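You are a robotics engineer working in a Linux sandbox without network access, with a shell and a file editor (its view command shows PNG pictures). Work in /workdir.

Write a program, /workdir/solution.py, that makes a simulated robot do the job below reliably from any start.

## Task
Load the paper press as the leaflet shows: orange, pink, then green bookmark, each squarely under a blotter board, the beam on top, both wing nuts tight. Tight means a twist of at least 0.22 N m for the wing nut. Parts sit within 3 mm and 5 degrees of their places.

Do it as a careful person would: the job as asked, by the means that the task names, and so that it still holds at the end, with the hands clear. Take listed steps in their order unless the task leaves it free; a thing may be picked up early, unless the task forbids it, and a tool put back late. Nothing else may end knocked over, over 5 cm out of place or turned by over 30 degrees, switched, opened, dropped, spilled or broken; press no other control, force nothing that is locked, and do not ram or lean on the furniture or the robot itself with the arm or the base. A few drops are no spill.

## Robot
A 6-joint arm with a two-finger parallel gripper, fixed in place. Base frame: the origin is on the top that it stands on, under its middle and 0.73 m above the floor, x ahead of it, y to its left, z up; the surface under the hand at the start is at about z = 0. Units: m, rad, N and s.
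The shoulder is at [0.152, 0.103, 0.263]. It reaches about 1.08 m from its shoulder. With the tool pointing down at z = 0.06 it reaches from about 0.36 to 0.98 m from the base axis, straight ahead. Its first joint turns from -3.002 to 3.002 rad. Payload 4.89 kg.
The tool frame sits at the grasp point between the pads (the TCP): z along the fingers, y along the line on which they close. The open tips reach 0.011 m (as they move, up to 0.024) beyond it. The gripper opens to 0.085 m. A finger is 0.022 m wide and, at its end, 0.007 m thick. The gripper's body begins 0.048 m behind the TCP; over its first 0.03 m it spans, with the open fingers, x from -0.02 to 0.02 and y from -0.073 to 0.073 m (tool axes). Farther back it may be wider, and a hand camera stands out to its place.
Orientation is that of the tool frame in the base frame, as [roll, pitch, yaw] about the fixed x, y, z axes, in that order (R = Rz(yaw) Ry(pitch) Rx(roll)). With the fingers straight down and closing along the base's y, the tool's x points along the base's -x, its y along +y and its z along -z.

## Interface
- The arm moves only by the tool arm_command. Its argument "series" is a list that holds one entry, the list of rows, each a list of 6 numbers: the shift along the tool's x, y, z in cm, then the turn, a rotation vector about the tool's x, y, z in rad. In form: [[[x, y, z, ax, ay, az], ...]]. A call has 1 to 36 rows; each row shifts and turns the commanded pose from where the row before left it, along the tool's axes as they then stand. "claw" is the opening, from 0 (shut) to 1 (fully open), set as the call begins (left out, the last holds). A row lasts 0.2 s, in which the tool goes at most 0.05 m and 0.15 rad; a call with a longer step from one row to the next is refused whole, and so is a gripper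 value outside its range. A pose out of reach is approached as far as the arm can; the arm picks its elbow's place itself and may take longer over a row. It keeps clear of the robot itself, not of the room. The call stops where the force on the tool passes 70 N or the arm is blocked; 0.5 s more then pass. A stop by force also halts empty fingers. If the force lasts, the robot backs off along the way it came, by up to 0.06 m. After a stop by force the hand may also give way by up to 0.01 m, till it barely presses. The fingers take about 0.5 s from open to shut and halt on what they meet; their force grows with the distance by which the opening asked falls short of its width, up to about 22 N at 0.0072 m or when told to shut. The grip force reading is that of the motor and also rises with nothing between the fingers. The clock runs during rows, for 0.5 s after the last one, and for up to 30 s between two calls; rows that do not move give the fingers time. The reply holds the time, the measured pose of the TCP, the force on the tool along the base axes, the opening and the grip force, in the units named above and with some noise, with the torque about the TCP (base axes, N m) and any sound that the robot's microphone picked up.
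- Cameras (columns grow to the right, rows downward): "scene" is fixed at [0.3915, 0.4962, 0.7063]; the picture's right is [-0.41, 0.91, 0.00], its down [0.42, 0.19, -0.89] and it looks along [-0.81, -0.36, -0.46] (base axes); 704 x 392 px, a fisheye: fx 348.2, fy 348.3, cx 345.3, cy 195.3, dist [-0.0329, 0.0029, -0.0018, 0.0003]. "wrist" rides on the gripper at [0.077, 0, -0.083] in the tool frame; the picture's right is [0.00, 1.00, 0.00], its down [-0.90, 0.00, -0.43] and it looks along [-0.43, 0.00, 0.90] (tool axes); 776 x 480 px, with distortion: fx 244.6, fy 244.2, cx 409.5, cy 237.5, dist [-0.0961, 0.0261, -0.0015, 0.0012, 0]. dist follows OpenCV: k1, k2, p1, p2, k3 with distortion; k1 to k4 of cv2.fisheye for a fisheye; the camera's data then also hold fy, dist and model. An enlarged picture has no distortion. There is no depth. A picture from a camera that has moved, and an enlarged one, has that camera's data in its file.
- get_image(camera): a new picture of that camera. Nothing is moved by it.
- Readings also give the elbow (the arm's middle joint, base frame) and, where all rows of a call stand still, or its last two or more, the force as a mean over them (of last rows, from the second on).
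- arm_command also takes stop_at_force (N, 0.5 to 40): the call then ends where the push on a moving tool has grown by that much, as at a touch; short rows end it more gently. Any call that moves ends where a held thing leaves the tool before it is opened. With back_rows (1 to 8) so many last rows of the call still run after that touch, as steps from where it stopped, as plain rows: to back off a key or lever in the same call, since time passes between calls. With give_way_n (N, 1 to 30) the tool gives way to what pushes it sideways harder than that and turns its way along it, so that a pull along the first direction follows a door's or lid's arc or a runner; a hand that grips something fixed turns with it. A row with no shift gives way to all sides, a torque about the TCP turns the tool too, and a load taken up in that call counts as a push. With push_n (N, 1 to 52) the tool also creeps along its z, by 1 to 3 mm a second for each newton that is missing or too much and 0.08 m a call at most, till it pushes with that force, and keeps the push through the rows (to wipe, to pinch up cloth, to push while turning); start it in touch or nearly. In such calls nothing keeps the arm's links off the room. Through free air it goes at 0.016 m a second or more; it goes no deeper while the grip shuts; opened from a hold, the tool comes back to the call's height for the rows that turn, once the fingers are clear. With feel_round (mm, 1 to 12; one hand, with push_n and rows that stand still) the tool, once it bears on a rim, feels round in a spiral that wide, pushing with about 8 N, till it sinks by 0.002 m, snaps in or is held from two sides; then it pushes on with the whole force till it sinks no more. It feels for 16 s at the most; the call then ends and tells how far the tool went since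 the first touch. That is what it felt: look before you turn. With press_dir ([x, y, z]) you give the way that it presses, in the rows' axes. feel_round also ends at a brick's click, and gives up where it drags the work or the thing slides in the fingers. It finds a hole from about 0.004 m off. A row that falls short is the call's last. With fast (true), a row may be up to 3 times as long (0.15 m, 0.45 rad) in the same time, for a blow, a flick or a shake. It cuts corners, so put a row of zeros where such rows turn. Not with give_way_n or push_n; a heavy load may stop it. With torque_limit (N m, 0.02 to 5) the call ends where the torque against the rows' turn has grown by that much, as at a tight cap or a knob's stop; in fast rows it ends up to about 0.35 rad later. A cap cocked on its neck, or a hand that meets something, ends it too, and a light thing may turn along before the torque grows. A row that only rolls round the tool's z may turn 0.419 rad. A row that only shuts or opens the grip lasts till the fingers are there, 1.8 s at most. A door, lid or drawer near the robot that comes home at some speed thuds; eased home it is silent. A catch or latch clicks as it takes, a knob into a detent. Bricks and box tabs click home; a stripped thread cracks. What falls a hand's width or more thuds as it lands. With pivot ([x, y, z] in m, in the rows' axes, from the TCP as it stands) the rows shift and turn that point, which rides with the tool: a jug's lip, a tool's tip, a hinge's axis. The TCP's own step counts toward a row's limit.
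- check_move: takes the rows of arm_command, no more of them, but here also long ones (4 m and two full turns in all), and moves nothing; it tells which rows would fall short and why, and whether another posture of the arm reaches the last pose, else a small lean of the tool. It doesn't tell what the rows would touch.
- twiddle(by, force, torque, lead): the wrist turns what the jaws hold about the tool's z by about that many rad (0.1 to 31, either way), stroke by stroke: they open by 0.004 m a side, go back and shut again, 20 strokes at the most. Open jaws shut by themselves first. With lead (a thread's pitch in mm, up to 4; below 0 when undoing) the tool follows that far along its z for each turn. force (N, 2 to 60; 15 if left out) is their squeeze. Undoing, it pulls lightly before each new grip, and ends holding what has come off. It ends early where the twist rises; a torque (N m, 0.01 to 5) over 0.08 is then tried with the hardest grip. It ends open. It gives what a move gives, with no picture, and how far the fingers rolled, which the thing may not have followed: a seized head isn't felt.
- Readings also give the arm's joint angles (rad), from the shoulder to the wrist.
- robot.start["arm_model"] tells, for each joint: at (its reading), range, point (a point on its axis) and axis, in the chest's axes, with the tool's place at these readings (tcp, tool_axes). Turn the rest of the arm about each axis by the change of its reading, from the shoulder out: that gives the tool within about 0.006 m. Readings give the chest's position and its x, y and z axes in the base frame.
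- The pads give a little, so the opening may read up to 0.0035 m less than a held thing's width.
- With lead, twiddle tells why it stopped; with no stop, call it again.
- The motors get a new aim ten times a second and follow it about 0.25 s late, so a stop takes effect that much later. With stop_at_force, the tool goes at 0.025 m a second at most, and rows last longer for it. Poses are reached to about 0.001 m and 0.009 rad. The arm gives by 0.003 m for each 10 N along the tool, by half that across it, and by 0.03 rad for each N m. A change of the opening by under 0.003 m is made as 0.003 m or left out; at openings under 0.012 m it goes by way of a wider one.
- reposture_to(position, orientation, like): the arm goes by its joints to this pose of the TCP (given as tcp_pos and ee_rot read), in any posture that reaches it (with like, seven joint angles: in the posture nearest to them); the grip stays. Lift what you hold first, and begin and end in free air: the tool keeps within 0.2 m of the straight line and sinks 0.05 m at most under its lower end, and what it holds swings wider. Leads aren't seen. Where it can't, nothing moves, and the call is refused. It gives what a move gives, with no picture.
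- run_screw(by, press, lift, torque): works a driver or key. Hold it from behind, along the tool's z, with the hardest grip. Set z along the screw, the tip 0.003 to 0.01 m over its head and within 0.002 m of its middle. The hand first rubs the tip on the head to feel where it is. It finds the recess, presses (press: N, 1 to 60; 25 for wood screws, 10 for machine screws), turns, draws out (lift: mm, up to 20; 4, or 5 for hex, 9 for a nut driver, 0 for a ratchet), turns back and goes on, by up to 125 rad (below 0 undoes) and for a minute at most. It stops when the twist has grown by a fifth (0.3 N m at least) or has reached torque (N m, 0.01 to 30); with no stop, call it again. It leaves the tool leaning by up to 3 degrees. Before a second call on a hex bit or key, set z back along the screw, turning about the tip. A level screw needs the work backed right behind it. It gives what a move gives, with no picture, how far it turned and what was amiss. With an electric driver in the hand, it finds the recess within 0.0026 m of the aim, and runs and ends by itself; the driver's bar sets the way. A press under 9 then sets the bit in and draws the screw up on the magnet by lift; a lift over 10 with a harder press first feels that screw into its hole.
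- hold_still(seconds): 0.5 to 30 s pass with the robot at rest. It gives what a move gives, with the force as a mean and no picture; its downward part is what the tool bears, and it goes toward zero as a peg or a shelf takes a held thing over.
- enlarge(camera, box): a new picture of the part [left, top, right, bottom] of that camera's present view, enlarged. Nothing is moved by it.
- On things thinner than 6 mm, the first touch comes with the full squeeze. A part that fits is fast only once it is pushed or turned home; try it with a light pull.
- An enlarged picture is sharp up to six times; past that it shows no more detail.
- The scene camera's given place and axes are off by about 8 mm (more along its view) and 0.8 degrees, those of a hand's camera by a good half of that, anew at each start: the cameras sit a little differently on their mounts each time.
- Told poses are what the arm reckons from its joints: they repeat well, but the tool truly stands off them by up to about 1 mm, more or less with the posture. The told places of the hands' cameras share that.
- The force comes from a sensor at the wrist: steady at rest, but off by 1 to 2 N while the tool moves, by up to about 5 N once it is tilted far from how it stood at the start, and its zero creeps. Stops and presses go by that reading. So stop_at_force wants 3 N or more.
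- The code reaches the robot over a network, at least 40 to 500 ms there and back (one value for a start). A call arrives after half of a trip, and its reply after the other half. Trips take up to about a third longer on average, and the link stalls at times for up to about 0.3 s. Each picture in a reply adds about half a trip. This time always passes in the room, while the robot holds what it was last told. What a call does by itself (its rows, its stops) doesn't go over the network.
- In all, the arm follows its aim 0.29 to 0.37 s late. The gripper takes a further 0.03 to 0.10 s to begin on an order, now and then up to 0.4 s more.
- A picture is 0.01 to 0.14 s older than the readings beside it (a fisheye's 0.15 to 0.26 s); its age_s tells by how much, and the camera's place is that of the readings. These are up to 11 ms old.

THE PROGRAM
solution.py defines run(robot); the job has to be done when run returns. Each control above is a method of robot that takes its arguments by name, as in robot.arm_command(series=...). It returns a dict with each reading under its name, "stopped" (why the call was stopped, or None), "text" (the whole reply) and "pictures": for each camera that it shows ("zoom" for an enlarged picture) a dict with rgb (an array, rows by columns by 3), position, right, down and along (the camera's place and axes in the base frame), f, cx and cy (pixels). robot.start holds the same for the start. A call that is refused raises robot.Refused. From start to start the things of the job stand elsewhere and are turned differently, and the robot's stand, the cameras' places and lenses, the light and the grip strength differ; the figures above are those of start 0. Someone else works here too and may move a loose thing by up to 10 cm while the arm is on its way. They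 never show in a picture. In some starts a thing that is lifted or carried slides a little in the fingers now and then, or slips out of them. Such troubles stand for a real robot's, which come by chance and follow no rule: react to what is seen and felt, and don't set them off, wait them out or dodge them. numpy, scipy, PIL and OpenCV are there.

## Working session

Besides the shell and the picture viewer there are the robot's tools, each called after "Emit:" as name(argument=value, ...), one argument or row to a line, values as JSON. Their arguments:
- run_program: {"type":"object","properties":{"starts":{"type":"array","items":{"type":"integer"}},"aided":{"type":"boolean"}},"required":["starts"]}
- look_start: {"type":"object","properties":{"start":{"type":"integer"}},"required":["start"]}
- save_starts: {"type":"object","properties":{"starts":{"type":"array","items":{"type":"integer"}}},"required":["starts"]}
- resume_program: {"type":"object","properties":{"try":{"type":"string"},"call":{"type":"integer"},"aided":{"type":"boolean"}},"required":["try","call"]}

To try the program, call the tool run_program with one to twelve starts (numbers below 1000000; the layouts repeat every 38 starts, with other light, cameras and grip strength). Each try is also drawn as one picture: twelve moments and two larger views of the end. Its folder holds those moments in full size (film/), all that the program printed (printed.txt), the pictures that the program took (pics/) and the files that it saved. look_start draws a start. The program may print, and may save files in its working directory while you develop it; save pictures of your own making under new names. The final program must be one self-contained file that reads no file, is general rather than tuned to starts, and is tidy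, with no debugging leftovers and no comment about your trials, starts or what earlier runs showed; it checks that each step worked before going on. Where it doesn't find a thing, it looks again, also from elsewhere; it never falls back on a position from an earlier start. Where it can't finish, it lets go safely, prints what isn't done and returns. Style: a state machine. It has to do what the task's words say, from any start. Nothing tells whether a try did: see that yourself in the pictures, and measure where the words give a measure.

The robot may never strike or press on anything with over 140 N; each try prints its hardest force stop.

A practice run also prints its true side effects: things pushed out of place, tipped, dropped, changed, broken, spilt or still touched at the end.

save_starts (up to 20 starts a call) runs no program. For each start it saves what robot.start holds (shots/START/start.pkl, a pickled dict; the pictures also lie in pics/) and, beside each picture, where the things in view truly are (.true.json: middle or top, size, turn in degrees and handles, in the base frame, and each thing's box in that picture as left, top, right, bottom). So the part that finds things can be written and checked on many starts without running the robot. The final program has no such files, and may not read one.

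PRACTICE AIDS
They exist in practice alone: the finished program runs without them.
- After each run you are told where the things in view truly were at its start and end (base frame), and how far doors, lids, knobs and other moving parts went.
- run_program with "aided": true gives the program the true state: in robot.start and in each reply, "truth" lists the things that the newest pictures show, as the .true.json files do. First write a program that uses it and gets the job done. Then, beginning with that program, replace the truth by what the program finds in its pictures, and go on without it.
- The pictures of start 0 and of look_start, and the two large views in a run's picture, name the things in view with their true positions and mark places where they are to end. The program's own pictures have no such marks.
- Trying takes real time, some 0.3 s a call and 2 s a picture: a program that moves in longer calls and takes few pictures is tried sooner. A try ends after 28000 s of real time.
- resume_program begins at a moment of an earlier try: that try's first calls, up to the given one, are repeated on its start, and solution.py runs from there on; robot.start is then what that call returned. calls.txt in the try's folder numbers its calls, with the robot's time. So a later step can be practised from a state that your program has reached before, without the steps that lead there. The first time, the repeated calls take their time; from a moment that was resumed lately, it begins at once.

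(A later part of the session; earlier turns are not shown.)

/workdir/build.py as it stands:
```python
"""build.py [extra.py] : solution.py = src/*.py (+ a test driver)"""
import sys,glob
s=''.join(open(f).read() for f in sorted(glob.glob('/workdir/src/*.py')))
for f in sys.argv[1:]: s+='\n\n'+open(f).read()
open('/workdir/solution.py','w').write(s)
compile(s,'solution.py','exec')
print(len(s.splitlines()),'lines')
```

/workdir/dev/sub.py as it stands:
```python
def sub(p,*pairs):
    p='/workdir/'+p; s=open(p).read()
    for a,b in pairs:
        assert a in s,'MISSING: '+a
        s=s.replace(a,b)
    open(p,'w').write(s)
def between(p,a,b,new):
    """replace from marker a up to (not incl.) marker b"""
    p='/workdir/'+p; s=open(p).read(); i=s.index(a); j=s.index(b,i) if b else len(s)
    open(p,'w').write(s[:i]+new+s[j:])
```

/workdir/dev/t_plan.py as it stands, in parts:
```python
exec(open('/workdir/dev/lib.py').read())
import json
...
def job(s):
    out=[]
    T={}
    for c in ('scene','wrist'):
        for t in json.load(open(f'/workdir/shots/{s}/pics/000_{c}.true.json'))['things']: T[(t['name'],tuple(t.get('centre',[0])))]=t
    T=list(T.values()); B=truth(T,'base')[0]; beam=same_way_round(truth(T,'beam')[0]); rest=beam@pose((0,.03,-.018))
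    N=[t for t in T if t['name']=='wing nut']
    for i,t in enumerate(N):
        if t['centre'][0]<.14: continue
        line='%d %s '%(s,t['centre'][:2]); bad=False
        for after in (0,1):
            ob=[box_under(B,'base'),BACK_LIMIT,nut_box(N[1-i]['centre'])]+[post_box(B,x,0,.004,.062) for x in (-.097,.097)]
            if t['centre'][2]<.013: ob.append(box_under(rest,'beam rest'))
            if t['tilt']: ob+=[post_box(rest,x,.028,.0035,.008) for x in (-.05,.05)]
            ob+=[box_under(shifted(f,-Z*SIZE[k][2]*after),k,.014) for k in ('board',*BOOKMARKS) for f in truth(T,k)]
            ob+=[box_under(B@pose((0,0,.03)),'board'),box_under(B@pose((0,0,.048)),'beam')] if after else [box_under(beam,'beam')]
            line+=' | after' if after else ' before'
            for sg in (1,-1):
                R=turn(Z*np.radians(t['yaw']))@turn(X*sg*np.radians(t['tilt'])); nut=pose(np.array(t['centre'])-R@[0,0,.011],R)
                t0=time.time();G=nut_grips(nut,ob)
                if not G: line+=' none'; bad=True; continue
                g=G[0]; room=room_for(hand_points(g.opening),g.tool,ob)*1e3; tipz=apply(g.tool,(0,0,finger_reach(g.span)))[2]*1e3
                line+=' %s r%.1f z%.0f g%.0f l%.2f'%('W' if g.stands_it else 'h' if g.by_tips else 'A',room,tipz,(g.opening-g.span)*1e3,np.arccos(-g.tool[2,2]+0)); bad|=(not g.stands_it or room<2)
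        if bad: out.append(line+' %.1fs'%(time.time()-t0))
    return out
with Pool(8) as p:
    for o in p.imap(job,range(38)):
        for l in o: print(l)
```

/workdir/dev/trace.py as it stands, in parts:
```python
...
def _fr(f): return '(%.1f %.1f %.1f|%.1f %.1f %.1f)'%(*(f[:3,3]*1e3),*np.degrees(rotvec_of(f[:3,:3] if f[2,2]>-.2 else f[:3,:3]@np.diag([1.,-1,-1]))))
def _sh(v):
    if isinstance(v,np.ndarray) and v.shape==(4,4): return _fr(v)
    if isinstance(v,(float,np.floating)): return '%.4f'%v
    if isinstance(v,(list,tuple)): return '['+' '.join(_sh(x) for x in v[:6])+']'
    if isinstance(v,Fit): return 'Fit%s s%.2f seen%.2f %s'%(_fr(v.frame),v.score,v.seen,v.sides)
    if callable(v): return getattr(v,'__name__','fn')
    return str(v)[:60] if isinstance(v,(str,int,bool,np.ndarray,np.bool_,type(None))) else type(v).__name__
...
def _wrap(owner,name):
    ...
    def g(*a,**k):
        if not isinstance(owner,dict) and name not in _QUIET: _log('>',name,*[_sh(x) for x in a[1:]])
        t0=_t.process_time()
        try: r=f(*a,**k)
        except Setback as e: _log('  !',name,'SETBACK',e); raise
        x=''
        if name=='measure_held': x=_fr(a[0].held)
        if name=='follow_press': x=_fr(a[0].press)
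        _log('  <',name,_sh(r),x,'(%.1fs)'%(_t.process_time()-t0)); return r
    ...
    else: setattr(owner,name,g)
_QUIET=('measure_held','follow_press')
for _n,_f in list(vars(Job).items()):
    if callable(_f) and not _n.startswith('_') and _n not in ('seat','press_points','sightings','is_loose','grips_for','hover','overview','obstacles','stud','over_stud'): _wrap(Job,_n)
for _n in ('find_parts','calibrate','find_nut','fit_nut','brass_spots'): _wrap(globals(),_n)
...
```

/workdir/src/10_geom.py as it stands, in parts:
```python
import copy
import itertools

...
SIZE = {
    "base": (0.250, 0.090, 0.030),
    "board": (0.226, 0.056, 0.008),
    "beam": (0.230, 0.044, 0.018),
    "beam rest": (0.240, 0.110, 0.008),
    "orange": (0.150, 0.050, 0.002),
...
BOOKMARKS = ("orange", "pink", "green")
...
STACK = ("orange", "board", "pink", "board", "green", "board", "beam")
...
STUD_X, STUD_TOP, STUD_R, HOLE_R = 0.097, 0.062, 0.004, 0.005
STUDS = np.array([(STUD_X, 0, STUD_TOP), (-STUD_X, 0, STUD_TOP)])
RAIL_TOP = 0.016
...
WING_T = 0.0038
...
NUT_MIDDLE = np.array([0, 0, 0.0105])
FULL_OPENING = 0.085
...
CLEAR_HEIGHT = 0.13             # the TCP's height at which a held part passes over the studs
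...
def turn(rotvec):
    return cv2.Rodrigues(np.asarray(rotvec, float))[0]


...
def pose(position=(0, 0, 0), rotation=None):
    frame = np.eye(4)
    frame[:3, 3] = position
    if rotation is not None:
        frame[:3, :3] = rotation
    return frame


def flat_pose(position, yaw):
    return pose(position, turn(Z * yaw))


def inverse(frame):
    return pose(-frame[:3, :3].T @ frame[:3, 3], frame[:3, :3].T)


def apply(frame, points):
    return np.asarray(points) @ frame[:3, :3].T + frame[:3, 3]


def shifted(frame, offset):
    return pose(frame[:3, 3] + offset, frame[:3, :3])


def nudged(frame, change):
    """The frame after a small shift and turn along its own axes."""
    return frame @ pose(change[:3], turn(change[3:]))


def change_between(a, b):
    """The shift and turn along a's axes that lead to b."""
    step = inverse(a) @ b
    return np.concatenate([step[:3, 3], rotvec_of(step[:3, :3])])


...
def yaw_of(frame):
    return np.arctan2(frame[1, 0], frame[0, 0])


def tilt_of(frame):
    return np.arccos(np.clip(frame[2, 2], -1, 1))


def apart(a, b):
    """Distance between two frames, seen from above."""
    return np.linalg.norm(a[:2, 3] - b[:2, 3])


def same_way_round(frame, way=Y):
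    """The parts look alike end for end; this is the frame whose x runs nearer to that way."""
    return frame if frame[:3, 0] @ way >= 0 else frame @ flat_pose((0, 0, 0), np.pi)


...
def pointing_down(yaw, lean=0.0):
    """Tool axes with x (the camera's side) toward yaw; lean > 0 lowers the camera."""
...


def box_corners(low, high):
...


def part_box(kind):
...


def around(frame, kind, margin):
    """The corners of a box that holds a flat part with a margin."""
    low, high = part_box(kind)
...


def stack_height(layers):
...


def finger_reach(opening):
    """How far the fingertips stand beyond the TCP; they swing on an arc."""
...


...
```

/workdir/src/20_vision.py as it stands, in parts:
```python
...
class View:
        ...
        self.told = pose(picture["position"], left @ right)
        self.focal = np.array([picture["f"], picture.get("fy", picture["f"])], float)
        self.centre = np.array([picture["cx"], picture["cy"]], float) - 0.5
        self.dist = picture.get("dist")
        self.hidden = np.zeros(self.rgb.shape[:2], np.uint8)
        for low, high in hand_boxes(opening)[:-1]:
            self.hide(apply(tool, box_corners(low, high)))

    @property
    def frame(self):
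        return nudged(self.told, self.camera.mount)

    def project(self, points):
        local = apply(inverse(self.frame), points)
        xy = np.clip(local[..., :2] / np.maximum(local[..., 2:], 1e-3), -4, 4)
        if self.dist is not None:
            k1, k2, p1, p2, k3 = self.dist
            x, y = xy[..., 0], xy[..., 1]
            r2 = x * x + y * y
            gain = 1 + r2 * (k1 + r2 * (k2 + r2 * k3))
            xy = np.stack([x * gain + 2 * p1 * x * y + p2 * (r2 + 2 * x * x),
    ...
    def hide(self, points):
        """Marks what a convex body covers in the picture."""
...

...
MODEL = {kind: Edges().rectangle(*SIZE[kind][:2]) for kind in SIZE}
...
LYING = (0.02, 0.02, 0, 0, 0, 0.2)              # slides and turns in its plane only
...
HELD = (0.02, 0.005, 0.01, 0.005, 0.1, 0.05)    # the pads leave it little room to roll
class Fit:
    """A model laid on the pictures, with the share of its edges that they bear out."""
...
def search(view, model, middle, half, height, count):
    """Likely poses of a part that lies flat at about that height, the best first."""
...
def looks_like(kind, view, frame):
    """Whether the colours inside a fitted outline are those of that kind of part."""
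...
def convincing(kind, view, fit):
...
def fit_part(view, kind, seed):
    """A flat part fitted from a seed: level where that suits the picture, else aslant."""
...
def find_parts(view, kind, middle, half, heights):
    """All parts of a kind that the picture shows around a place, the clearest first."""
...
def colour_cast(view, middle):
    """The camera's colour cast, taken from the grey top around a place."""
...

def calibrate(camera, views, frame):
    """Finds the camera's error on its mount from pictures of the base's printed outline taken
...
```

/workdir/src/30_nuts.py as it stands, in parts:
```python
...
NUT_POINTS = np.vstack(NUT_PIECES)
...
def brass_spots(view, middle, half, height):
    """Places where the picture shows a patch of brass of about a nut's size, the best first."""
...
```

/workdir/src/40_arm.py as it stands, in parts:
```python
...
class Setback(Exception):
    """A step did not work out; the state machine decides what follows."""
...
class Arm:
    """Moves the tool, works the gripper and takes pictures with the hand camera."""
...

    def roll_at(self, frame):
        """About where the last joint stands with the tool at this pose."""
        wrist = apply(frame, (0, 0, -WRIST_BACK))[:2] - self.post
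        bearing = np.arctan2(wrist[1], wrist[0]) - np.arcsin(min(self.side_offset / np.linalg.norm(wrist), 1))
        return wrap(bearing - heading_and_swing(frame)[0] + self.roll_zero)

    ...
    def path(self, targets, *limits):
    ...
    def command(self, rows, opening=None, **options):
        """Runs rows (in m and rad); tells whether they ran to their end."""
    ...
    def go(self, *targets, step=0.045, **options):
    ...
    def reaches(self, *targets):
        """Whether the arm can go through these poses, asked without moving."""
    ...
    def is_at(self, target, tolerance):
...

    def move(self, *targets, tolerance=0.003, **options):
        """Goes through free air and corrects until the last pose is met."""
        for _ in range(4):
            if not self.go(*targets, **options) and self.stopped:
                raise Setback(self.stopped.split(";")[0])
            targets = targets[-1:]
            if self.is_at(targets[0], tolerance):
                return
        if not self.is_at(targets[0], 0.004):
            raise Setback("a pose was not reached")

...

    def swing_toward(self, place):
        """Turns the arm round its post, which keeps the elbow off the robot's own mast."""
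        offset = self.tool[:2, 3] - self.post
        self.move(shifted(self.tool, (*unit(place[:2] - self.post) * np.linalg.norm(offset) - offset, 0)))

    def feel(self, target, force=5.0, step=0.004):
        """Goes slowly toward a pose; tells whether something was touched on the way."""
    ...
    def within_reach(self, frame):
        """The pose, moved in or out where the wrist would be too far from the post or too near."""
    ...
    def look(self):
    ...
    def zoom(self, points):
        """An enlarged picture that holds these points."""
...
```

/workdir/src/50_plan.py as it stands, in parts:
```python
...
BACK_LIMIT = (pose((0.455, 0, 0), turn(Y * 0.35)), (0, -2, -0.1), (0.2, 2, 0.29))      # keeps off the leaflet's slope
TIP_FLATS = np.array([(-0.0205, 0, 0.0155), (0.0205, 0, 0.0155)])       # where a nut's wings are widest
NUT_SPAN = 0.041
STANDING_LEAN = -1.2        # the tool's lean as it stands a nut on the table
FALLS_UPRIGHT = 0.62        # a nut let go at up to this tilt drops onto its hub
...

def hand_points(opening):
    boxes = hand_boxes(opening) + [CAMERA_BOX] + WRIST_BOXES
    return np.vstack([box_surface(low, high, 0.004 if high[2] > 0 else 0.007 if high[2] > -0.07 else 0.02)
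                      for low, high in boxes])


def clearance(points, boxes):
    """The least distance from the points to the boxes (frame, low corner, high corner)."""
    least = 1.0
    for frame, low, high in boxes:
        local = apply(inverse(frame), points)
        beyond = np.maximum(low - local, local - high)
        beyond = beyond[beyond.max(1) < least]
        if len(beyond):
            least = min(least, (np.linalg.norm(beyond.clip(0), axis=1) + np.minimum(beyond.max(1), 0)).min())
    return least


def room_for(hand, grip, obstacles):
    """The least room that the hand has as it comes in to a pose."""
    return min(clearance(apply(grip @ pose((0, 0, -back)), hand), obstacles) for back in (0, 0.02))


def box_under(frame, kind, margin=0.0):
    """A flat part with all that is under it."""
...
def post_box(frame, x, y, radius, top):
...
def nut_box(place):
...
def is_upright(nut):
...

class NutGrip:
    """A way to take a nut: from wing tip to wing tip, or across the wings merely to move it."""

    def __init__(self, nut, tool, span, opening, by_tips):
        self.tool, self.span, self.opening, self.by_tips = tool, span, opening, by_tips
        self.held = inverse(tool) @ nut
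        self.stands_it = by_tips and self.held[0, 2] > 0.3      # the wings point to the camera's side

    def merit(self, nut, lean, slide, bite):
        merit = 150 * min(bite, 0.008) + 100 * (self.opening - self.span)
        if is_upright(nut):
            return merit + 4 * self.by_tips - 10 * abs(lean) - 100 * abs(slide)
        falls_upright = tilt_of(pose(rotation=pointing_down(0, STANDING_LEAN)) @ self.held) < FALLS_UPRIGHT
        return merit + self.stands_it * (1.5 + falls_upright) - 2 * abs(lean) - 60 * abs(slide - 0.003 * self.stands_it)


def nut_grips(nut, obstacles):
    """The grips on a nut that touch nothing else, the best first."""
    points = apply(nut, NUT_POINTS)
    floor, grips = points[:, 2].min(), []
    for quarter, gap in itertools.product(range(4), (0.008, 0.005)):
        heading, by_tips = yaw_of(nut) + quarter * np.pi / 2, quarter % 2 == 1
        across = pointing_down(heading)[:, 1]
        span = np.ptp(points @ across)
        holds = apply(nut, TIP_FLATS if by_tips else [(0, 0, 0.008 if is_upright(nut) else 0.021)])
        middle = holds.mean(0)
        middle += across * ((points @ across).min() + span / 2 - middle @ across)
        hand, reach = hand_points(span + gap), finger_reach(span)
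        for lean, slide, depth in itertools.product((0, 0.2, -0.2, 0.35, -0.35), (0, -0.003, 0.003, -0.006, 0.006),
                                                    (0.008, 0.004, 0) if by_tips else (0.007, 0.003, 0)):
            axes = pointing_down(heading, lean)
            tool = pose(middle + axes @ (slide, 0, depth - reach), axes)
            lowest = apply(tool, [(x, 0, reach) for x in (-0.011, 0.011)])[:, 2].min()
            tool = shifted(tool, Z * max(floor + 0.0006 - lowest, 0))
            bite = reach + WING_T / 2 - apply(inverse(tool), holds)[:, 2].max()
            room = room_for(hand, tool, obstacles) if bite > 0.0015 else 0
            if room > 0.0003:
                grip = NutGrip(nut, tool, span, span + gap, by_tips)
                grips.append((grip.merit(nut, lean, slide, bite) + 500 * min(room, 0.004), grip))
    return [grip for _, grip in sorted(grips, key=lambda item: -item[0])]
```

```bash
cd /workdir && cat > /tmp/e.py <<'E'
import sys; sys.path.insert(0,'/workdir/dev')
from sub import *
between('src/50_plan.py','class NutGrip:',None,'''class NutGrip:
    """A way to take a nut: from wing tip to wing tip, or across the wings merely to move it."""

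    def __init__(self, nut, quarter, skew, lean, slide, depth, gap):
        self.by_tips, self.upright = quarter % 2 == 1, is_upright(nut)
        axes = pointing_down(yaw_of(nut) + quarter * np.pi / 2 + skew, lean)
        points = apply(nut, NUT_POINTS)
        across = points @ axes[:, 1]
        self.span = np.ptp(across)
        self.opening, reach = round(self.span + gap, 3), finger_reach(self.span)
        holds = apply(nut, TIP_FLATS if self.by_tips else [(0, 0, 0.008 if self.upright else 0.021)])
        middle = holds.mean(0)
        tool = pose(middle + axes @ (slide, across.min() + self.span / 2 - middle @ axes[:, 1], depth - reach), axes)
        lowest = apply(tool, [(x, 0, reach) for x in (-0.011, 0.011)])[:, 2].min()
        self.tool = shifted(tool, Z * max(points[:, 2].min() + 0.0006 - lowest, 0))
        self.held = inverse(self.tool) @ nut
        holds = apply(inverse(self.tool), holds)
        bite = reach + WING_T / 2 - holds[:, 2].max()
        self.holds = bite > 0.0015 and np.abs(holds[:, 0]).max() < 0.0105
        self.stands_it = self.by_tips and self.held[0, 2] > 0.3     # the wings point to the camera's side
        self.merit = 150 * min(bite, 0.008) + 100 * gap - 10 * abs(skew)
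        if self.upright:
            self.merit += 4 * self.by_tips - 10 * abs(lean) - 100 * abs(slide)
        else:
            left_over = tilt_of(pose(rotation=pointing_down(0, STANDING_LEAN)) @ self.held)
            self.merit += (self.stands_it * (1.5 + (left_over < FALLS_UPRIGHT))
                           - 2 * abs(lean) - 60 * abs(slide - 0.003 * self.stands_it))


def nut_grips(nut, obstacles):
    """The grips on a nut that touch nothing else, the best first; room adds to a grip's merit."""
    choices = itertools.product(range(4), (0, 0.15, -0.15, 0.3, -0.3), (0, 0.2, -0.2, 0.35, -0.35),
                                (0, -0.003, 0.003, -0.006, 0.006), (0.008, 0.004, 0), (0.008, 0.005))
    waiting = sorted((grip for grip in (NutGrip(nut, *choice) for choice in choices) if grip.holds),
                     key=lambda grip: grip.merit)
    free = []
    while waiting or free:
        if free and (not waiting or free[-1].merit >= waiting[-1].merit):
            yield free.pop()
            continue
        grip = waiting.pop()
        room = room_for(hand_points(grip.opening), grip.tool, obstacles)
        if room > 0.0003:
            grip.merit -= 500 * max(0.004 - room, 0)
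            free = sorted(free + [grip], key=lambda grip: grip.merit)
''')
sub('src/50_plan.py',("def hand_points(opening):","@functools.lru_cache\ndef hand_points(opening):"),
("""    return min(clearance(apply(grip @ pose((0, 0, -back)), hand), obstacles) for back in (0, 0.02))""",
"""    room = clearance(apply(grip, hand), obstacles)
    return room if room < 0 else min(room, clearance(apply(grip @ pose((0, 0, -0.02)), hand), obstacles))"""),
("""        beyond = np.maximum(low - local, local - high)
        beyond = beyond[beyond.max(1) < least]
        if len(beyond):
            least = min(least, (np.linalg.norm(beyond.clip(0), axis=1) + np.minimum(beyond.max(1), 0)).min())
    return least""","""        beyond = np.maximum(low - local, local - high).T
        least = min(least, np.maximum(np.maximum(beyond[0], beyond[1]), beyond[2]).min())
        if least < 0:
            break
    return least"""),
("The least distance from","About the least distance from"))
sub('src/10_geom.py',("import itertools","import functools\nimport itertools"))
sub('dev/t_plan.py',("G=nut_grips(nut,ob)","G=list(itertools.islice(nut_grips(nut,ob),1))"),("Pool(8)","Pool(2)"),("p.imap(job,range(38))","p.imap(job,[int(a) for a in sys.argv[1:]] or range(38))"),("for after in (0,1)","for after in (0,)"),("' %s r%.1f z%.0f g%.0f l%.2f'%(","' %s r%.1f z%.0f g%.0f l%.2f skew%.2f'%("),("np.arccos(-g.tool[2,2]+0))","np.arccos(-g.tool[2,2]+0),abs(g.held[0,0]))"))
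E
python /tmp/e.py; time OMP_NUM_THREADS=1 timeout 400 python dev/t_plan.py
```

```text
2 [0.302, -0.628]  before W r7.9 z1 g8 l0.00 skew0.00 W r1.9 z1 g8 l0.00 skew0.00 0.9s
5 [0.159, -0.495]  before W r1.9 z1 g5 l0.00 skew0.00 W r3.8 z1 g5 l0.00 skew0.00 0.8s
12 [0.337, -0.57]  before h r5.7 z8 g8 l0.00 skew0.00 h r5.7 z8 g8 l0.00 skew0.00 0.6s
14 [0.357, -0.63]  before h r15.5 z16 g8 l0.00 skew0.00 h r15.5 z16 g8 l0.00 skew0.00 0.5s
19 [0.34, -0.396]  before h r4.8 z12 g8 l0.00 skew0.00 h r4.8 z12 g8 l0.00 skew0.00 0.7s
20 [0.324, -0.654]  before A r2.6 z1 g8 l0.00 skew1.00 W r1.9 z9 g8 l0.00 skew0.00 1.2s
21 [0.326, -0.473]  before W r0.5 z9 g5 l0.00 skew0.00 A r1.6 z9 g8 l0.00 skew1.00 1.8s
23 [0.328, -0.414]  before W r1.3 z1 g5 l0.00 skew0.00 W r5.9 z1 g8 l0.00 skew0.00 0.8s
28 [0.313, -0.676]  before W r1.9 z1 g8 l0.00 skew0.30 none 1.4s
37 [0.357, -0.38]  before h r23.9 z16 g8 l0.00 skew0.00 h r23.9 z16 g8 l0.00 skew0.00 0.6s
real	0m46.598s
user	1m29.070s
sys	0m0.397s
```

```bash
cd /workdir && cat > src/60_job.py <<'E'


# ---------------------------------------------------------------- the job

WORK_MIDDLE = np.array([0.24, -0.53, 0.0])
LOOKOUTS = ((0, 0), (0, 0.25), (0, -0.28), (-0.22, -0.05), (-0.18, -0.3))      # about that middle
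TIP_DEPTH = {"board": 0.007, "beam": 0.013, **dict.fromkeys(BOOKMARKS, 0.0045)}
PARKING = [(x, y) for x in (0.05, 0.09, 0.01) for y in (-0.5, -0.62, -0.56, -0.7, -0.44)]


class Job:
    def __init__(self, robot):
        self.arm = Arm(robot)
        self.press = None           # the base's top face
        self.layers = 0             # how many parts of STACK lie in the press
        self.standing = []          # nuts that were seen to stand on their hubs
        self.tight = 0              # how many nuts are tight
        self.overviews = []
        self.rests = []             # boxes round the parts on their rails
        self.beam_rest = self.beam = None
        self.brass = []             # places where a nut may lie
        self.lead = None            # where to look first for the thing in work
        self.part = self.nut = None     # where that thing lay before it was taken
        self.held = None            # its pose in the tool frame
        self.grip = None
        self.bad_grips = []

    # ---- what is known

    @property
    def kind(self):
        return STACK[self.layers]

    @property
    def stacked(self):
        return self.layers == len(STACK)

    def seat(self, layers, lift=0.0):
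        """Where the top face of so many layers belongs."""
        return self.press @ pose((0, 0, stack_height(layers) + lift))

    def press_boxes(self):
        boxes = [box_under(self.press, "base")]
        boxes += [box_under(self.seat(n), kind) for n, kind in enumerate(STACK[:self.layers], 1) if kind not in BOOKMARKS]
        return boxes + [post_box(self.press, x, 0, NUT_SPAN / 2 if n < self.tight else STUD_R, STUD_TOP + 0.008 * (n < self.tight))
                        for n, x in enumerate(STUDS[:, 0])]

    def obstacles(self, nut):
        """What the hand has to miss as it takes or leaves a nut."""
        middle = apply(nut, NUT_MIDDLE)
        boxes = self.press_boxes() + self.rests + [BACK_LIMIT]
        boxes += [nut_box(place) for place in self.brass if np.linalg.norm((place - middle)[:2]) > 0.025]
        if self.beam_rest is not None:
            pegs = [post_box(self.beam_rest, x, 0.028, 0.0035, 0.008) for x in (-0.05, 0.05)]
            boxes += [box_under(self.beam_rest, "beam rest")] + pegs
            if not self.stacked:
                boxes.append(box_under(self.beam, "beam"))
        return boxes

    def is_untried(self, tool):
        changes = (change_between(tool, bad) for bad in self.bad_grips)
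        return all(np.linalg.norm(c[:3]) > 0.0028 or np.linalg.norm(c[3:]) > 0.12 for c in changes)

    # ---- looking

    def overview(self, index):
        """A picture from one of the lookouts, taken once until forgotten."""
        while len(self.overviews) <= index:
            middle = WORK_MIDDLE + (*LOOKOUTS[len(self.overviews)], 0)
            self.arm.visit(pose(middle + (0.09, 0, 0.33), pointing_down(np.pi, -0.4)), FULL_OPENING)
            self.overviews.append((self.arm.zoom(middle + box_corners((-0.24, -0.26, 0), (0.24, 0.26, 0))), middle))
        return self.overviews[index]

    def sightings(self, kind, heights, lookouts=range(len(LOOKOUTS))):
        """Places of a kind of part, from one lookout after another."""
        for view, middle in map(self.overview, lookouts):
            yield from find_parts(view, kind, middle, (0.24, 0.3), heights)

    def brass_seen(self, index):
        """Places off the press where a lookout shows brass."""
        view, middle = self.overview(index)
        return [place for place in brass_spots(view, middle, (0.26, 0.28), 0.012)
                if clearance([place], self.press_boxes() + [BACK_LIMIT]) > 0]

    def hover(self, frame, opening):
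        """Puts the camera over a flat part."""
        level = flat_pose(frame[:3, 3], yaw_of(frame))
        self.arm.visit(level @ pose((-0.012, 0, max(0.115, 0.14 - frame[2, 3])), pointing_down(0)), opening)

    def press_points(self):
        studs = box_corners((-0.105, -0.01, STUD_TOP), (0.105, 0.01, STUD_TOP))
        return np.vstack([around(self.press, "base", 0.006), apply(self.press, studs)])

    def follow_press(self, view, least=0.0):
        """Takes the press's pose from a picture, where it differs by more than least."""
        fit = Fit([view], MODEL["press"], self.press, LYING, (3, 1.5, 1))
        if fit.score < 0.45 or (fit.sides > 0.4).sum() < 3:
            return False
        if np.abs(apply(fit.frame, STUDS) - apply(self.press, STUDS)).max() > least:
            self.press = fit.frame
        return True

    def check_press(self, beside=False):
        """Measures the press anew, from beside it while a held part would hide it."""
        for _ in range(3):
            place = (-0.012, 0.105, 0.11) if beside else (-0.012, 0, 0.125)
            self.arm.travel(self.press @ pose(place, pointing_down(0)), step=0.035)
            view = self.arm.zoom(self.press_points())
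            if self.follow_press(view, 0.0012 if beside else 0):
                return view
            wide = self.arm.look()
            fits = [Fit([wide], MODEL["press"], same_way_round(seed), LYING)
                    for seed in search(wide, MODEL["press"], self.press[:3, 3], 0.14, self.press[2, 3], 8)]
            self.press = max(fits, key=lambda fit: fit.score * fit.seen ** 0.5).frame
        raise Setback("the press is not to be seen")

    def is_seated(self, view, layers, tolerance):
        """Whether a picture of the press shows the top one of so many layers in its place."""
        kind, seat = STACK[layers - 1], self.seat(layers)
        fit = fit_part(view, kind, seat)
        error = np.abs(apply(inverse(seat) @ fit.frame, box_corners(*part_box(kind))) - box_corners(*part_box(kind)))
        return (fit.score > 0.5 and looks_like(kind, view, fit.frame)
                and error[:, :2].max() < tolerance + 0.0007 * (kind not in BOOKMARKS) and error[:, 2].max() < 0.004)

    def inspect(self, kind, guess):
        """The pose of a loose part at or near a guess, from close above it; None if it is not there."""
        for _ in range(4):
            self.hover(guess, SIZE[kind][1] + 0.016)
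            view = self.arm.zoom(around(guess, kind, 0.014))
            fit = fit_part(view, kind, guess)
            if convincing(kind, view, fit) and apart(fit.frame, guess) < 0.012 and self.is_loose(kind, fit.frame):
                return fit.frame
            heights = {round(guess[2, 3], 3), SIZE[kind][2]}
            found = [frame for frame in find_parts(self.arm.look(), kind, guess[:3, 3], 0.16, heights)
                     if self.is_loose(kind, frame)]
            if not found:
                return None
            guess = min(found, key=lambda frame: apart(frame, guess))
        return None

    def is_loose(self, kind, frame):
        """False for the press itself and for the boards that are already in it."""
        return kind != "board" or apart(frame, self.press) > 0.02 or (
            frame[2, 3] > self.seat(self.layers)[2, 3] + 0.005)

    def inspect_nut(self, place):
        """The pose of a nut near a place, from three sides; None if there is none."""
        for _ in range(2):
            views = []
            for offset in ((0.04, -0.06), (-0.04, -0.06), (0, 0.03)):
                self.arm.visit(pose((*place[:2] + offset, 0.135), pointing_down(np.pi / 2)), FULL_OPENING)
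                views.append(self.arm.zoom(place + box_corners((-0.03, -0.03, -0.012), (0.03, 0.03, 0.012))))
                for frame, low, high in self.press_boxes()[:-2]:
                    views[-1].hide(apply(frame, box_corners((*low[:2], -0.008), high)))
            fit = find_nut(views, place)
            if fit is not None and np.linalg.norm((apply(fit.frame, NUT_MIDDLE) - place)[:2]) < 0.012:
                return fit.frame
            spots = [spot for spot in brass_spots(self.arm.look(), place, 0.13, 0.012) if self.is_wanted(spot)]
            if not spots:
                return None
            place = min(spots, key=lambda spot: np.linalg.norm(spot - place))
        return None

    def is_wanted(self, place):
        """False for a nut that is on its stud and, until the stack is built, for one that stands ready."""
        ready = [] if self.stacked else self.standing
        return clearance([place], self.press_boxes()) > 0 and all(apart(pose(place), nut) > 0.025 for nut in ready)

    def measure_held(self):
        """Finds how the held flat part sits in the fingers; tells by how much that is news."""
        guess = self.arm.tool @ self.held
        view = self.arm.zoom(around(guess, self.kind, 0.008))
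        changes = [(slide, 0, 0, 0, pitch, 0) for pitch in (0, -0.08, 0.08, -0.2, 0.2) for slide in (0, -0.008, 0.008)]
        best = None
        for change in changes:
            fit = Fit([view], MODEL[self.kind], nudged(guess, np.array(change)), HELD, (5, 3, 3, 1.5, 1))
            if best is None or fit.score > best.score:
                best = fit
            if best.score > 0.85 and best.sides.min() > 0.4:
                break
        if best.score < 0.55:
            raise Setback(f"the {self.kind} is not seen in the fingers")
        before, self.held = self.held, inverse(self.arm.tool) @ best.frame
        return np.abs(apply(before, STUDS * (1, 1, 0)) - apply(self.held, STUDS * (1, 1, 0))).max()

    # ---- states: each does a step, checks it and names the next state

    def choose(self):
        if self.press is None:
            return self.find_press
        if self.layers == 0 and len(self.standing) < 2:
            return self.find_nut
        if not self.stacked:
            return self.find_part
        return self.find_nut if self.tight < 2 else self.finish

    def find_press(self):
        arm = self.arm
        arm.move(arm.within_reach(shifted(arm.tool, Z * max(0.35 - arm.tool[2, 3], 0))))
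        arm.swing_toward(WORK_MIDDLE)
        arm.visit(pose(WORK_MIDDLE + (0.1, 0, 0.38), pointing_down(np.pi, -0.4)), FULL_OPENING)
        arm.camera.cast = colour_cast(arm.look(), WORK_MIDDLE)
        for self.press in self.sightings("base", [SIZE["base"][2]]):
            self.press[2, 3] = SIZE["base"][2]
            views = []
            for *place, heading, lean in ((0, -0.08, 0.14, 0, 0), (0, 0.1, 0.14, 0, 0), (-0.03, 0, 0.14, np.pi / 2, 0),
                                          (0.02, 0, 0.2, 0, -0.4), (0, 0, 0.14, -np.pi / 2, 0), (-0.01, 0, 0.12, 0, 0)):
                arm.visit(self.press @ pose(place, pointing_down(heading, lean)))
                views.append(arm.zoom(self.press_points()))
            self.press = calibrate(arm.camera, views, self.press)
            if self.press is not None and self.follow_press(views[-1]):
                return self.survey
        self.press = None
        raise Setback("the press was not found")

    def survey(self):
        """Notes what stands round the nuts."""
        self.rests = [box_under(frame, kind, 0.014) for kind in ("board", *BOOKMARKS)
                      for frame in self.sightings(kind, [SIZE[kind][2] + RAIL_TOP], [1 + (kind == "board")])
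                      if self.is_loose(kind, frame)]
        self.brass = self.brass_seen(0)
        guess = next(self.sightings("beam", [0.026]), None)
        self.beam = None if guess is None else self.inspect("beam", guess)
        if self.beam is not None:
            self.beam_rest = self.beam @ pose((0, 0.03, -SIZE["beam"][2]))
        return self.choose

    # ---- states for the flat parts

    def find_part(self):
        kind = self.kind
        leads = [] if self.lead is None else [self.lead]
        self.lead = None
        for guess in itertools.chain(leads, self.sightings(kind, [SIZE[kind][2] + 0.012])):
            if self.is_loose(kind, guess):
                self.part = self.inspect(kind, guess)
                if self.part is not None:
                    return self.take_part
        raise Setback(f"the {kind} was not found")

    def grips_for(self, kind):
        """Tool poses on a flat part, the best first; the later ones serve at the ends of the arm's reach."""
        height = finger_reach(SIZE[kind][1]) - TIP_DEPTH[kind]
        easier = np.sign(self.part[:2, 0] @ self.part[:2, 3]) * (1 if np.linalg.norm(self.part[:2, 3]) < 0.6 else -1)
        for lean in (0, 0.07, 0.14, 0.22, 0.3):
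            for along in (0, 0.025, -0.025, 0.066, -0.066) if kind in BOOKMARKS else (0, 0.02, -0.02, 0.035, -0.035):
                yield self.part @ pose((easier * along, 0, height), pointing_down(0, easier * lean))

    def take_part(self):
        arm, kind = self.arm, self.kind
        width = SIZE[kind][1]
        grip = next((g for g in self.grips_for(kind) if self.is_untried(g) and arm.can_come_to(g)), None)
        if grip is None:
            raise Setback(f"the {kind} is out of reach")
        self.bad_grips.append(grip)
        arm.come_to(grip, width + 0.010, TIP_DEPTH[kind] + 0.008)
        if arm.feel(grip):
            raise Setback(f"the fingers came down on something at the {kind}")
        arm.grip(width - 0.004 if kind in BOOKMARKS else 0)
        if abs(arm.opening - width + 0.0015) > 0.003 or not arm.holds:
            raise Setback(f"the fingers did not get the {kind}")
        self.bad_grips.pop()
        self.held = inverse(arm.tool) @ self.part
        arm.lift()
        return self.lay_part

    def align(self, lift, step):
        """Brings the held part that far over its seat, and again if it sits otherwise in the fingers."""
        for _ in range(3):
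            self.arm.move(self.seat(self.layers + 1, lift) @ inverse(self.held), step=step, tolerance=0.0006)
            if self.measure_held() < 0.0007:
                return

    def lay_part(self):
        arm, kind = self.arm, self.kind
        self.check_press(beside=True)
        self.measure_held()
        over_studs = STUD_TOP - stack_height(self.layers)
        arm.travel(self.seat(self.layers + 1, over_studs + 0.02) @ inverse(self.held), step=0.03)
        if kind in BOOKMARKS:
            self.align(0.012, 0.015)
        else:
            self.align(over_studs + 0.004, 0.01)
            caught = arm.feel(self.seat(self.layers + 1, over_studs - 0.006) @ inverse(self.held), 3.5, 0.002)
            if caught or self.measure_held() > 0.002:
                raise Setback(f"the {kind} caught on a stud")
        seated = self.seat(self.layers + 1) @ inverse(self.held)
        for force in (4, 6, 8, 10):
            arm.feel(shifted(seated, -0.002 * Z), force)
            if arm.tool[2, 3] - seated[2, 3] < (0.008 if kind in BOOKMARKS else 0.003):
                break
        else:
            raise Setback(f"the {kind} did not go down")
        self.let_go(SIZE[kind][1] + 0.014)
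        return self.check_layer

    def let_go(self, opening):
        self.arm.command([(0, 0, -0.0005, 0, 0, 0)])
        self.arm.grip(opening)
        self.held = None

    def check_layer(self):
        if not self.is_seated(self.check_press(), self.layers + 1, 0.0018):
            self.lead = self.seat(self.layers + 1)
            raise Setback(f"the {self.kind} does not lie in its place")
        self.layers += 1
        return self.choose

    # ---- states for the nuts

    def find_nut(self):
        leads = [] if self.lead is None else [self.lead]
        self.lead = None
        known = [apply(nut, NUT_MIDDLE) for nut in leads + self.standing]
        seen = (place for index in range(len(LOOKOUTS)) for place in self.brass_seen(index))
        tried = []
        for place in itertools.chain(known, seen):
            if not self.is_wanted(place) or any(np.linalg.norm(place - other) < 0.015 for other in tried):
                continue
            tried.append(place)
            self.nut = self.inspect_nut(place)
            if self.nut is None:
                continue
            if is_upright(self.nut) and not self.stacked:
                self.standing.append(self.nut)
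                return self.choose
            return self.take_nut
        raise Setback("a wing nut was not found")

    def take_nut(self):
        arm = self.arm
        obstacles = [box for box in self.obstacles(self.nut) if clearance([apply(self.nut, (0, 0, 0.004))], [box]) > 0]
        grips = itertools.islice((g for g in nut_grips(self.nut, obstacles) if self.is_untried(g.tool)), 60)
        self.grip = grip = next((g for g in grips if arm.can_come_to(g.tool)), None)
        self.lead = self.nut
        if grip is None:
            raise Setback("there is no room to take a wing nut")
        self.bad_grips.append(grip.tool)
        arm.come_to(grip.tool, grip.opening, 0.022)
        if arm.feel(grip.tool, 4) and not arm.is_at(grip.tool, 0.0025):
            raise Setback("the fingers came down on something at a wing nut")
        arm.grip(0)
        if not arm.holds or (grip.by_tips and abs(arm.opening - grip.span + 0.001) > 0.004):
            raise Setback("the fingers did not get a wing nut")
        self.bad_grips.pop()
        self.held = inverse(arm.tool) @ self.nut
        self.standing = [nut for nut in self.standing if apart(nut, self.nut) > 0.025]
        self.brass = [place for place in self.brass if apart(pose(place), self.nut) > 0.03]
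        arm.lift()
        return self.start_nut if self.stacked and grip.upright and grip.by_tips else self.park_nut

    def parking_poses(self):
        """Tool poses that set the held nut down in the open, upright or ready to be stood up."""
        if self.grip.stands_it:
            turns = [pointing_down(np.pi / 2, STANDING_LEAN)]
        else:
            wings = self.nut[:3, 1 if self.grip.upright else 2]
            turns = [turn(Z * (heading - np.arctan2(wings[1], wings[0]))) @ self.grip.tool[:3, :3]
                     for heading in (np.pi / 2, np.pi, 0)]
        for axes, place in itertools.product(turns, PARKING):
            nut = pose(rotation=axes) @ self.held
            tool = pose((*place - apply(nut, NUT_MIDDLE)[:2], -apply(nut, NUT_POINTS)[:, 2].min()), axes)
            others = [nut_box(other) for other in self.brass]
            if (abs(self.arm.roll_at(tool)) < 2.9 and clearance([(*place, 0)], others) > 0.045
                    and clearance(apply(tool, hand_points(0.06)), others + self.rests + self.press_boxes()) > 0.008):
                yield tool

    def park_nut(self):
        arm = self.arm
        tool = next((t for t in self.parking_poses() if arm.reaches(shifted(t, 0.11 * Z), t)), None)
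        if tool is None:
            raise Setback("there is no room to set a wing nut down")
        arm.travel(shifted(tool, 0.02 * Z), step=0.035)
        arm.feel(shifted(tool, -0.004 * Z), 3.5, 0.002)
        self.lead = arm.tool @ self.held
        self.brass.append(apply(self.lead, NUT_MIDDLE))
        self.let_go(arm.opening + 0.016)
        arm.move(shifted(arm.tool, 0.05 * Z), step=0.015)
        self.overviews = []
        return self.find_nut

    def start_nut(self):
        return None

    def finish(self):
        return None

    def recover(self):
        arm = self.arm
        if self.held is not None:
            fallen = arm.tool @ self.held
            self.lead = flat_pose((*fallen[:2, 3], 0.012), yaw_of(fallen))
            self.held = None
        arm.grip(min(max(arm.opening, 0.04) + 0.008, FULL_OPENING))
        arm.move(shifted(arm.tool, 0.03 * Z))
        self.overviews = []
        return self.choose


def run(robot):
    job = Job(robot)
    state, setbacks = job.choose, 0
    while state:
        try:
            state = state()
        except Setback as setback:
            setbacks += 1
            print("setback:", setback)
            if setbacks > 6:
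                return
            state = job.recover
E
cat > /tmp/e.py <<'E'
import sys; sys.path.insert(0,'/workdir/dev')
from sub import *
between('src/40_arm.py','    def move(self','    def swing_toward','''    def move(self, *targets, tolerance=0.003, slack=0.004, **options):
        """Goes through free air and corrects until the last pose is met; it may end off it by slack."""
        for _ in range(4):
            if not self.go(*targets, **options):
                if self.stopped:
                    raise Setback(self.stopped.split(";")[0])
                break
            targets = targets[-1:]
            if self.is_at(targets[0], tolerance):
                return
        if not self.is_at(targets[-1], slack):
            raise Setback("a pose was not reached")

    def travel(self, target, **options):
        """Goes up, across above the studs, and down to a pose."""
        height = max(CLEAR_HEIGHT, min(self.tool[2, 3], target[2, 3]))
        over = [self.within_reach(shifted(frame, Z * (height - frame[2, 3])))
                for frame in (self.tool, target) if frame[2, 3] < height - 0.005]
        self.move(*over, target, **options)

    def visit(self, target, opening=None):
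        """Goes to a place to look from, or near it."""
        self.travel(self.within_reach(target), slack=0.12, opening=opening)

    def way_in(self, grip):
        """The poses by which the open hand comes to a grip: from above, then along its fingers."""
        near = grip @ pose((0, 0, -0.04))
        return self.within_reach(shifted(near, 0.06 * Z)), near

    def can_come_to(self, grip):
        return abs(self.roll_at(grip)) < 2.95 and self.reaches(*self.way_in(grip), grip @ pose((0, 0, 0.001)))

    def come_to(self, grip, opening, short):
        """Goes most of the way to a grip."""
        above, near = self.way_in(grip)
        self.travel(above, opening=opening)
        self.move(near, grip @ pose((0, 0, -short)), step=0.03, tolerance=0.0008)

    def lift(self):
        self.move(self.tool @ pose((0, 0, -0.02)), step=0.007)
        self.move(shifted(self.tool, 0.02 * Z), self.within_reach(shifted(self.tool, 0.09 * Z)), step=0.025)

''')
sub('src/40_arm.py',("""    def roll_at(self""","""    @property
    def holds(self):
        return self.squeeze > 3 and self.opening > 0.002

    def roll_at(self"""))
sub('dev/trace.py',("'stud','over_stud')","'stud','over_stud','press_boxes','is_untried','is_wanted','choose','parking_poses','let_go')"),("_QUIET=('measure_held','follow_press')","_QUIET=('measure_held','follow_press','is_seated','brass_seen')"),
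("""        if name=='follow_press'""","""        if name=='take_nut': g_=a[0].grip; x='tips %s stands %s span %.4f %s'%(g_.by_tips,g_.stands_it,g_.span,_fr(g_.tool))
        if name=='follow_press'"""),("else str(v)[:60] if","else str(v)[:60] if") if False else ("    if callable(v):","    if isinstance(v,np.ndarray) and v.shape==(3,): return str(np.round(v*1e3))\n    if callable(v):"))
E
python /tmp/e.py; python build.py dev/trace.py
```

```text
1406 lines
```

Emit:
run_program(
  starts=[11,28],
  aided=true,
)

```text
start 11: the program ran to its end; ended at 454 s after 285 calls; force stops 0; side effects: none; picture: runs/020_start11/film.png
truly, at the start (base frame, m): press base middle [0.256, -0.44, 0.046], turned -89.0 degrees; orange bookmark middle [0.294, -0.173, 0.017], turned -95.0 degrees; blotter board middle [0.219, -0.728, 0.02], turned -86.0 degrees; pink bookmark middle [0.376, -0.181, 0.017], turned -95.0 degrees; blotter board middle [0.301, -0.722, 0.02], turned -86.0 degrees; green bookmark middle [0.212, -0.166, 0.017], turned -95.0 degrees; blotter board middle [0.383, -0.716, 0.02], turned -86.0 degrees; press beam middle [0.419, -0.428, 0.017], turned -87.0 degrees; wing nut middle [0.135, -0.447, 0.009], turned 53.0 degrees; wing nut middle [0.07, -0.492, 0.009], turned -33.0 degrees; beam rest middle [0.389, -0.429, 0.008], turned -87.0 degrees; bookmark rest middle [0.294, -0.173, 0.008], turned -95.0 degrees
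truly, at the end (base frame, m): press base middle [0.256, -0.44, 0.046], turned -89.0 degrees; blotter board middle [0.219, -0.728, 0.02], turned -86.0 degrees; blotter board middle [0.255, -0.441, 0.046], turned -89.0 degrees; green bookmark middle [0.254, -0.441, 0.051], turned -90.0 degrees; blotter board middle [0.256, -0.44, 0.036], turned -89.0 degrees; press beam middle [0.419, -0.428, 0.017], turned -87.0 degrees; wing nut middle [0.116, -0.432, 0.011], turned 75.0 degrees; wing nut middle [0.05, -0.505, 0.011], turned 180.0 degrees; blotter rest middle [0.301, -0.722, 0.008], turned -86.0 degrees
setback: there is no room to set a wing nut down
setback: the green does not lie in its place
setback: stopped in row 4: the held thing left the tool
setback: the green was not found
setback: the green was not found
setback: the green was not found
setback: the green was not found

start 28: the program ran to its end; ended at 413 s after 249 calls; force stops 1, the hardest at 70 N; side effects: press base is still touched; picture: runs/020_start28/film.png
truly, at the start (base frame, m): press base middle [0.245, -0.58, 0.046], turned -90.0 degrees; orange bookmark middle [0.317, -0.32, 0.017], turned -98.0 degrees; blotter board middle [0.234, -0.861, 0.02], turned -83.0 degrees; pink bookmark middle [0.398, -0.331, 0.017], turned -98.0 degrees; blotter board middle [0.315, -0.851, 0.02], turned -83.0 degrees; green bookmark middle [0.235, -0.309, 0.017], turned -98.0 degrees; blotter board middle [0.396, -0.841, 0.02], turned -83.0 degrees; press beam middle [0.415, -0.58, 0.017], turned -90.0 degrees; wing nut middle [0.144, -0.535, 0.009], turned -141.0 degrees; wing nut middle [0.313, -0.676, 0.008], turned -120.0 degrees; press leaflet middle [0.57,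 -0.588, 0.133], turned -91.0 degrees; beam rest middle [0.385, -0.58, 0.008], turned -90.0 degrees; bookmark rest middle [0.317, -0.32, 0.008], turned -98.0 degrees
truly, at the end (base frame, m): press base middle [0.258, -0.58, 0.046], turned -91.0 degrees; blotter board middle [0.234, -0.861, 0.02], turned -83.0 degrees; pink bookmark middle [0.173, -0.579, 0.001], turned -89.0 degrees; blotter board middle [0.257, -0.581, 0.036], turned -91.0 degrees; blotter board middle [0.397, -0.841, 0.02], turned -83.0 degrees; press beam middle [0.415, -0.58, 0.017], turned -90.0 degrees; wing nut middle [0.05, -0.442, 0.011], turned 179.0 degrees; wing nut middle [0.051, -0.626, 0.011], turned -16.0 degrees; beam rest middle [0.385, -0.58, 0.008], turned -90.0 degrees; bookmark rest middle [0.317, -0.32, 0.008], turned -98.0 degrees; blotter rest middle [0.315, -0.851, 0.008], turned -83.0 degrees; press leaflet middle [0.57, -0.588, 0.133], turned -91.0 degrees
setback: stopped in row 4: the held thing left the tool
setback: stopped in row 5: the held thing left the tool
setback: stopped in row 5: the force on the tool passed its limit at 70 N (the readings are from after the stop)
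setback: the fingers came down on something at the pink
setback: a pose was not reached
setback: the fingers came down on something at the pink
setback: the fingers came down on something at the pink
```

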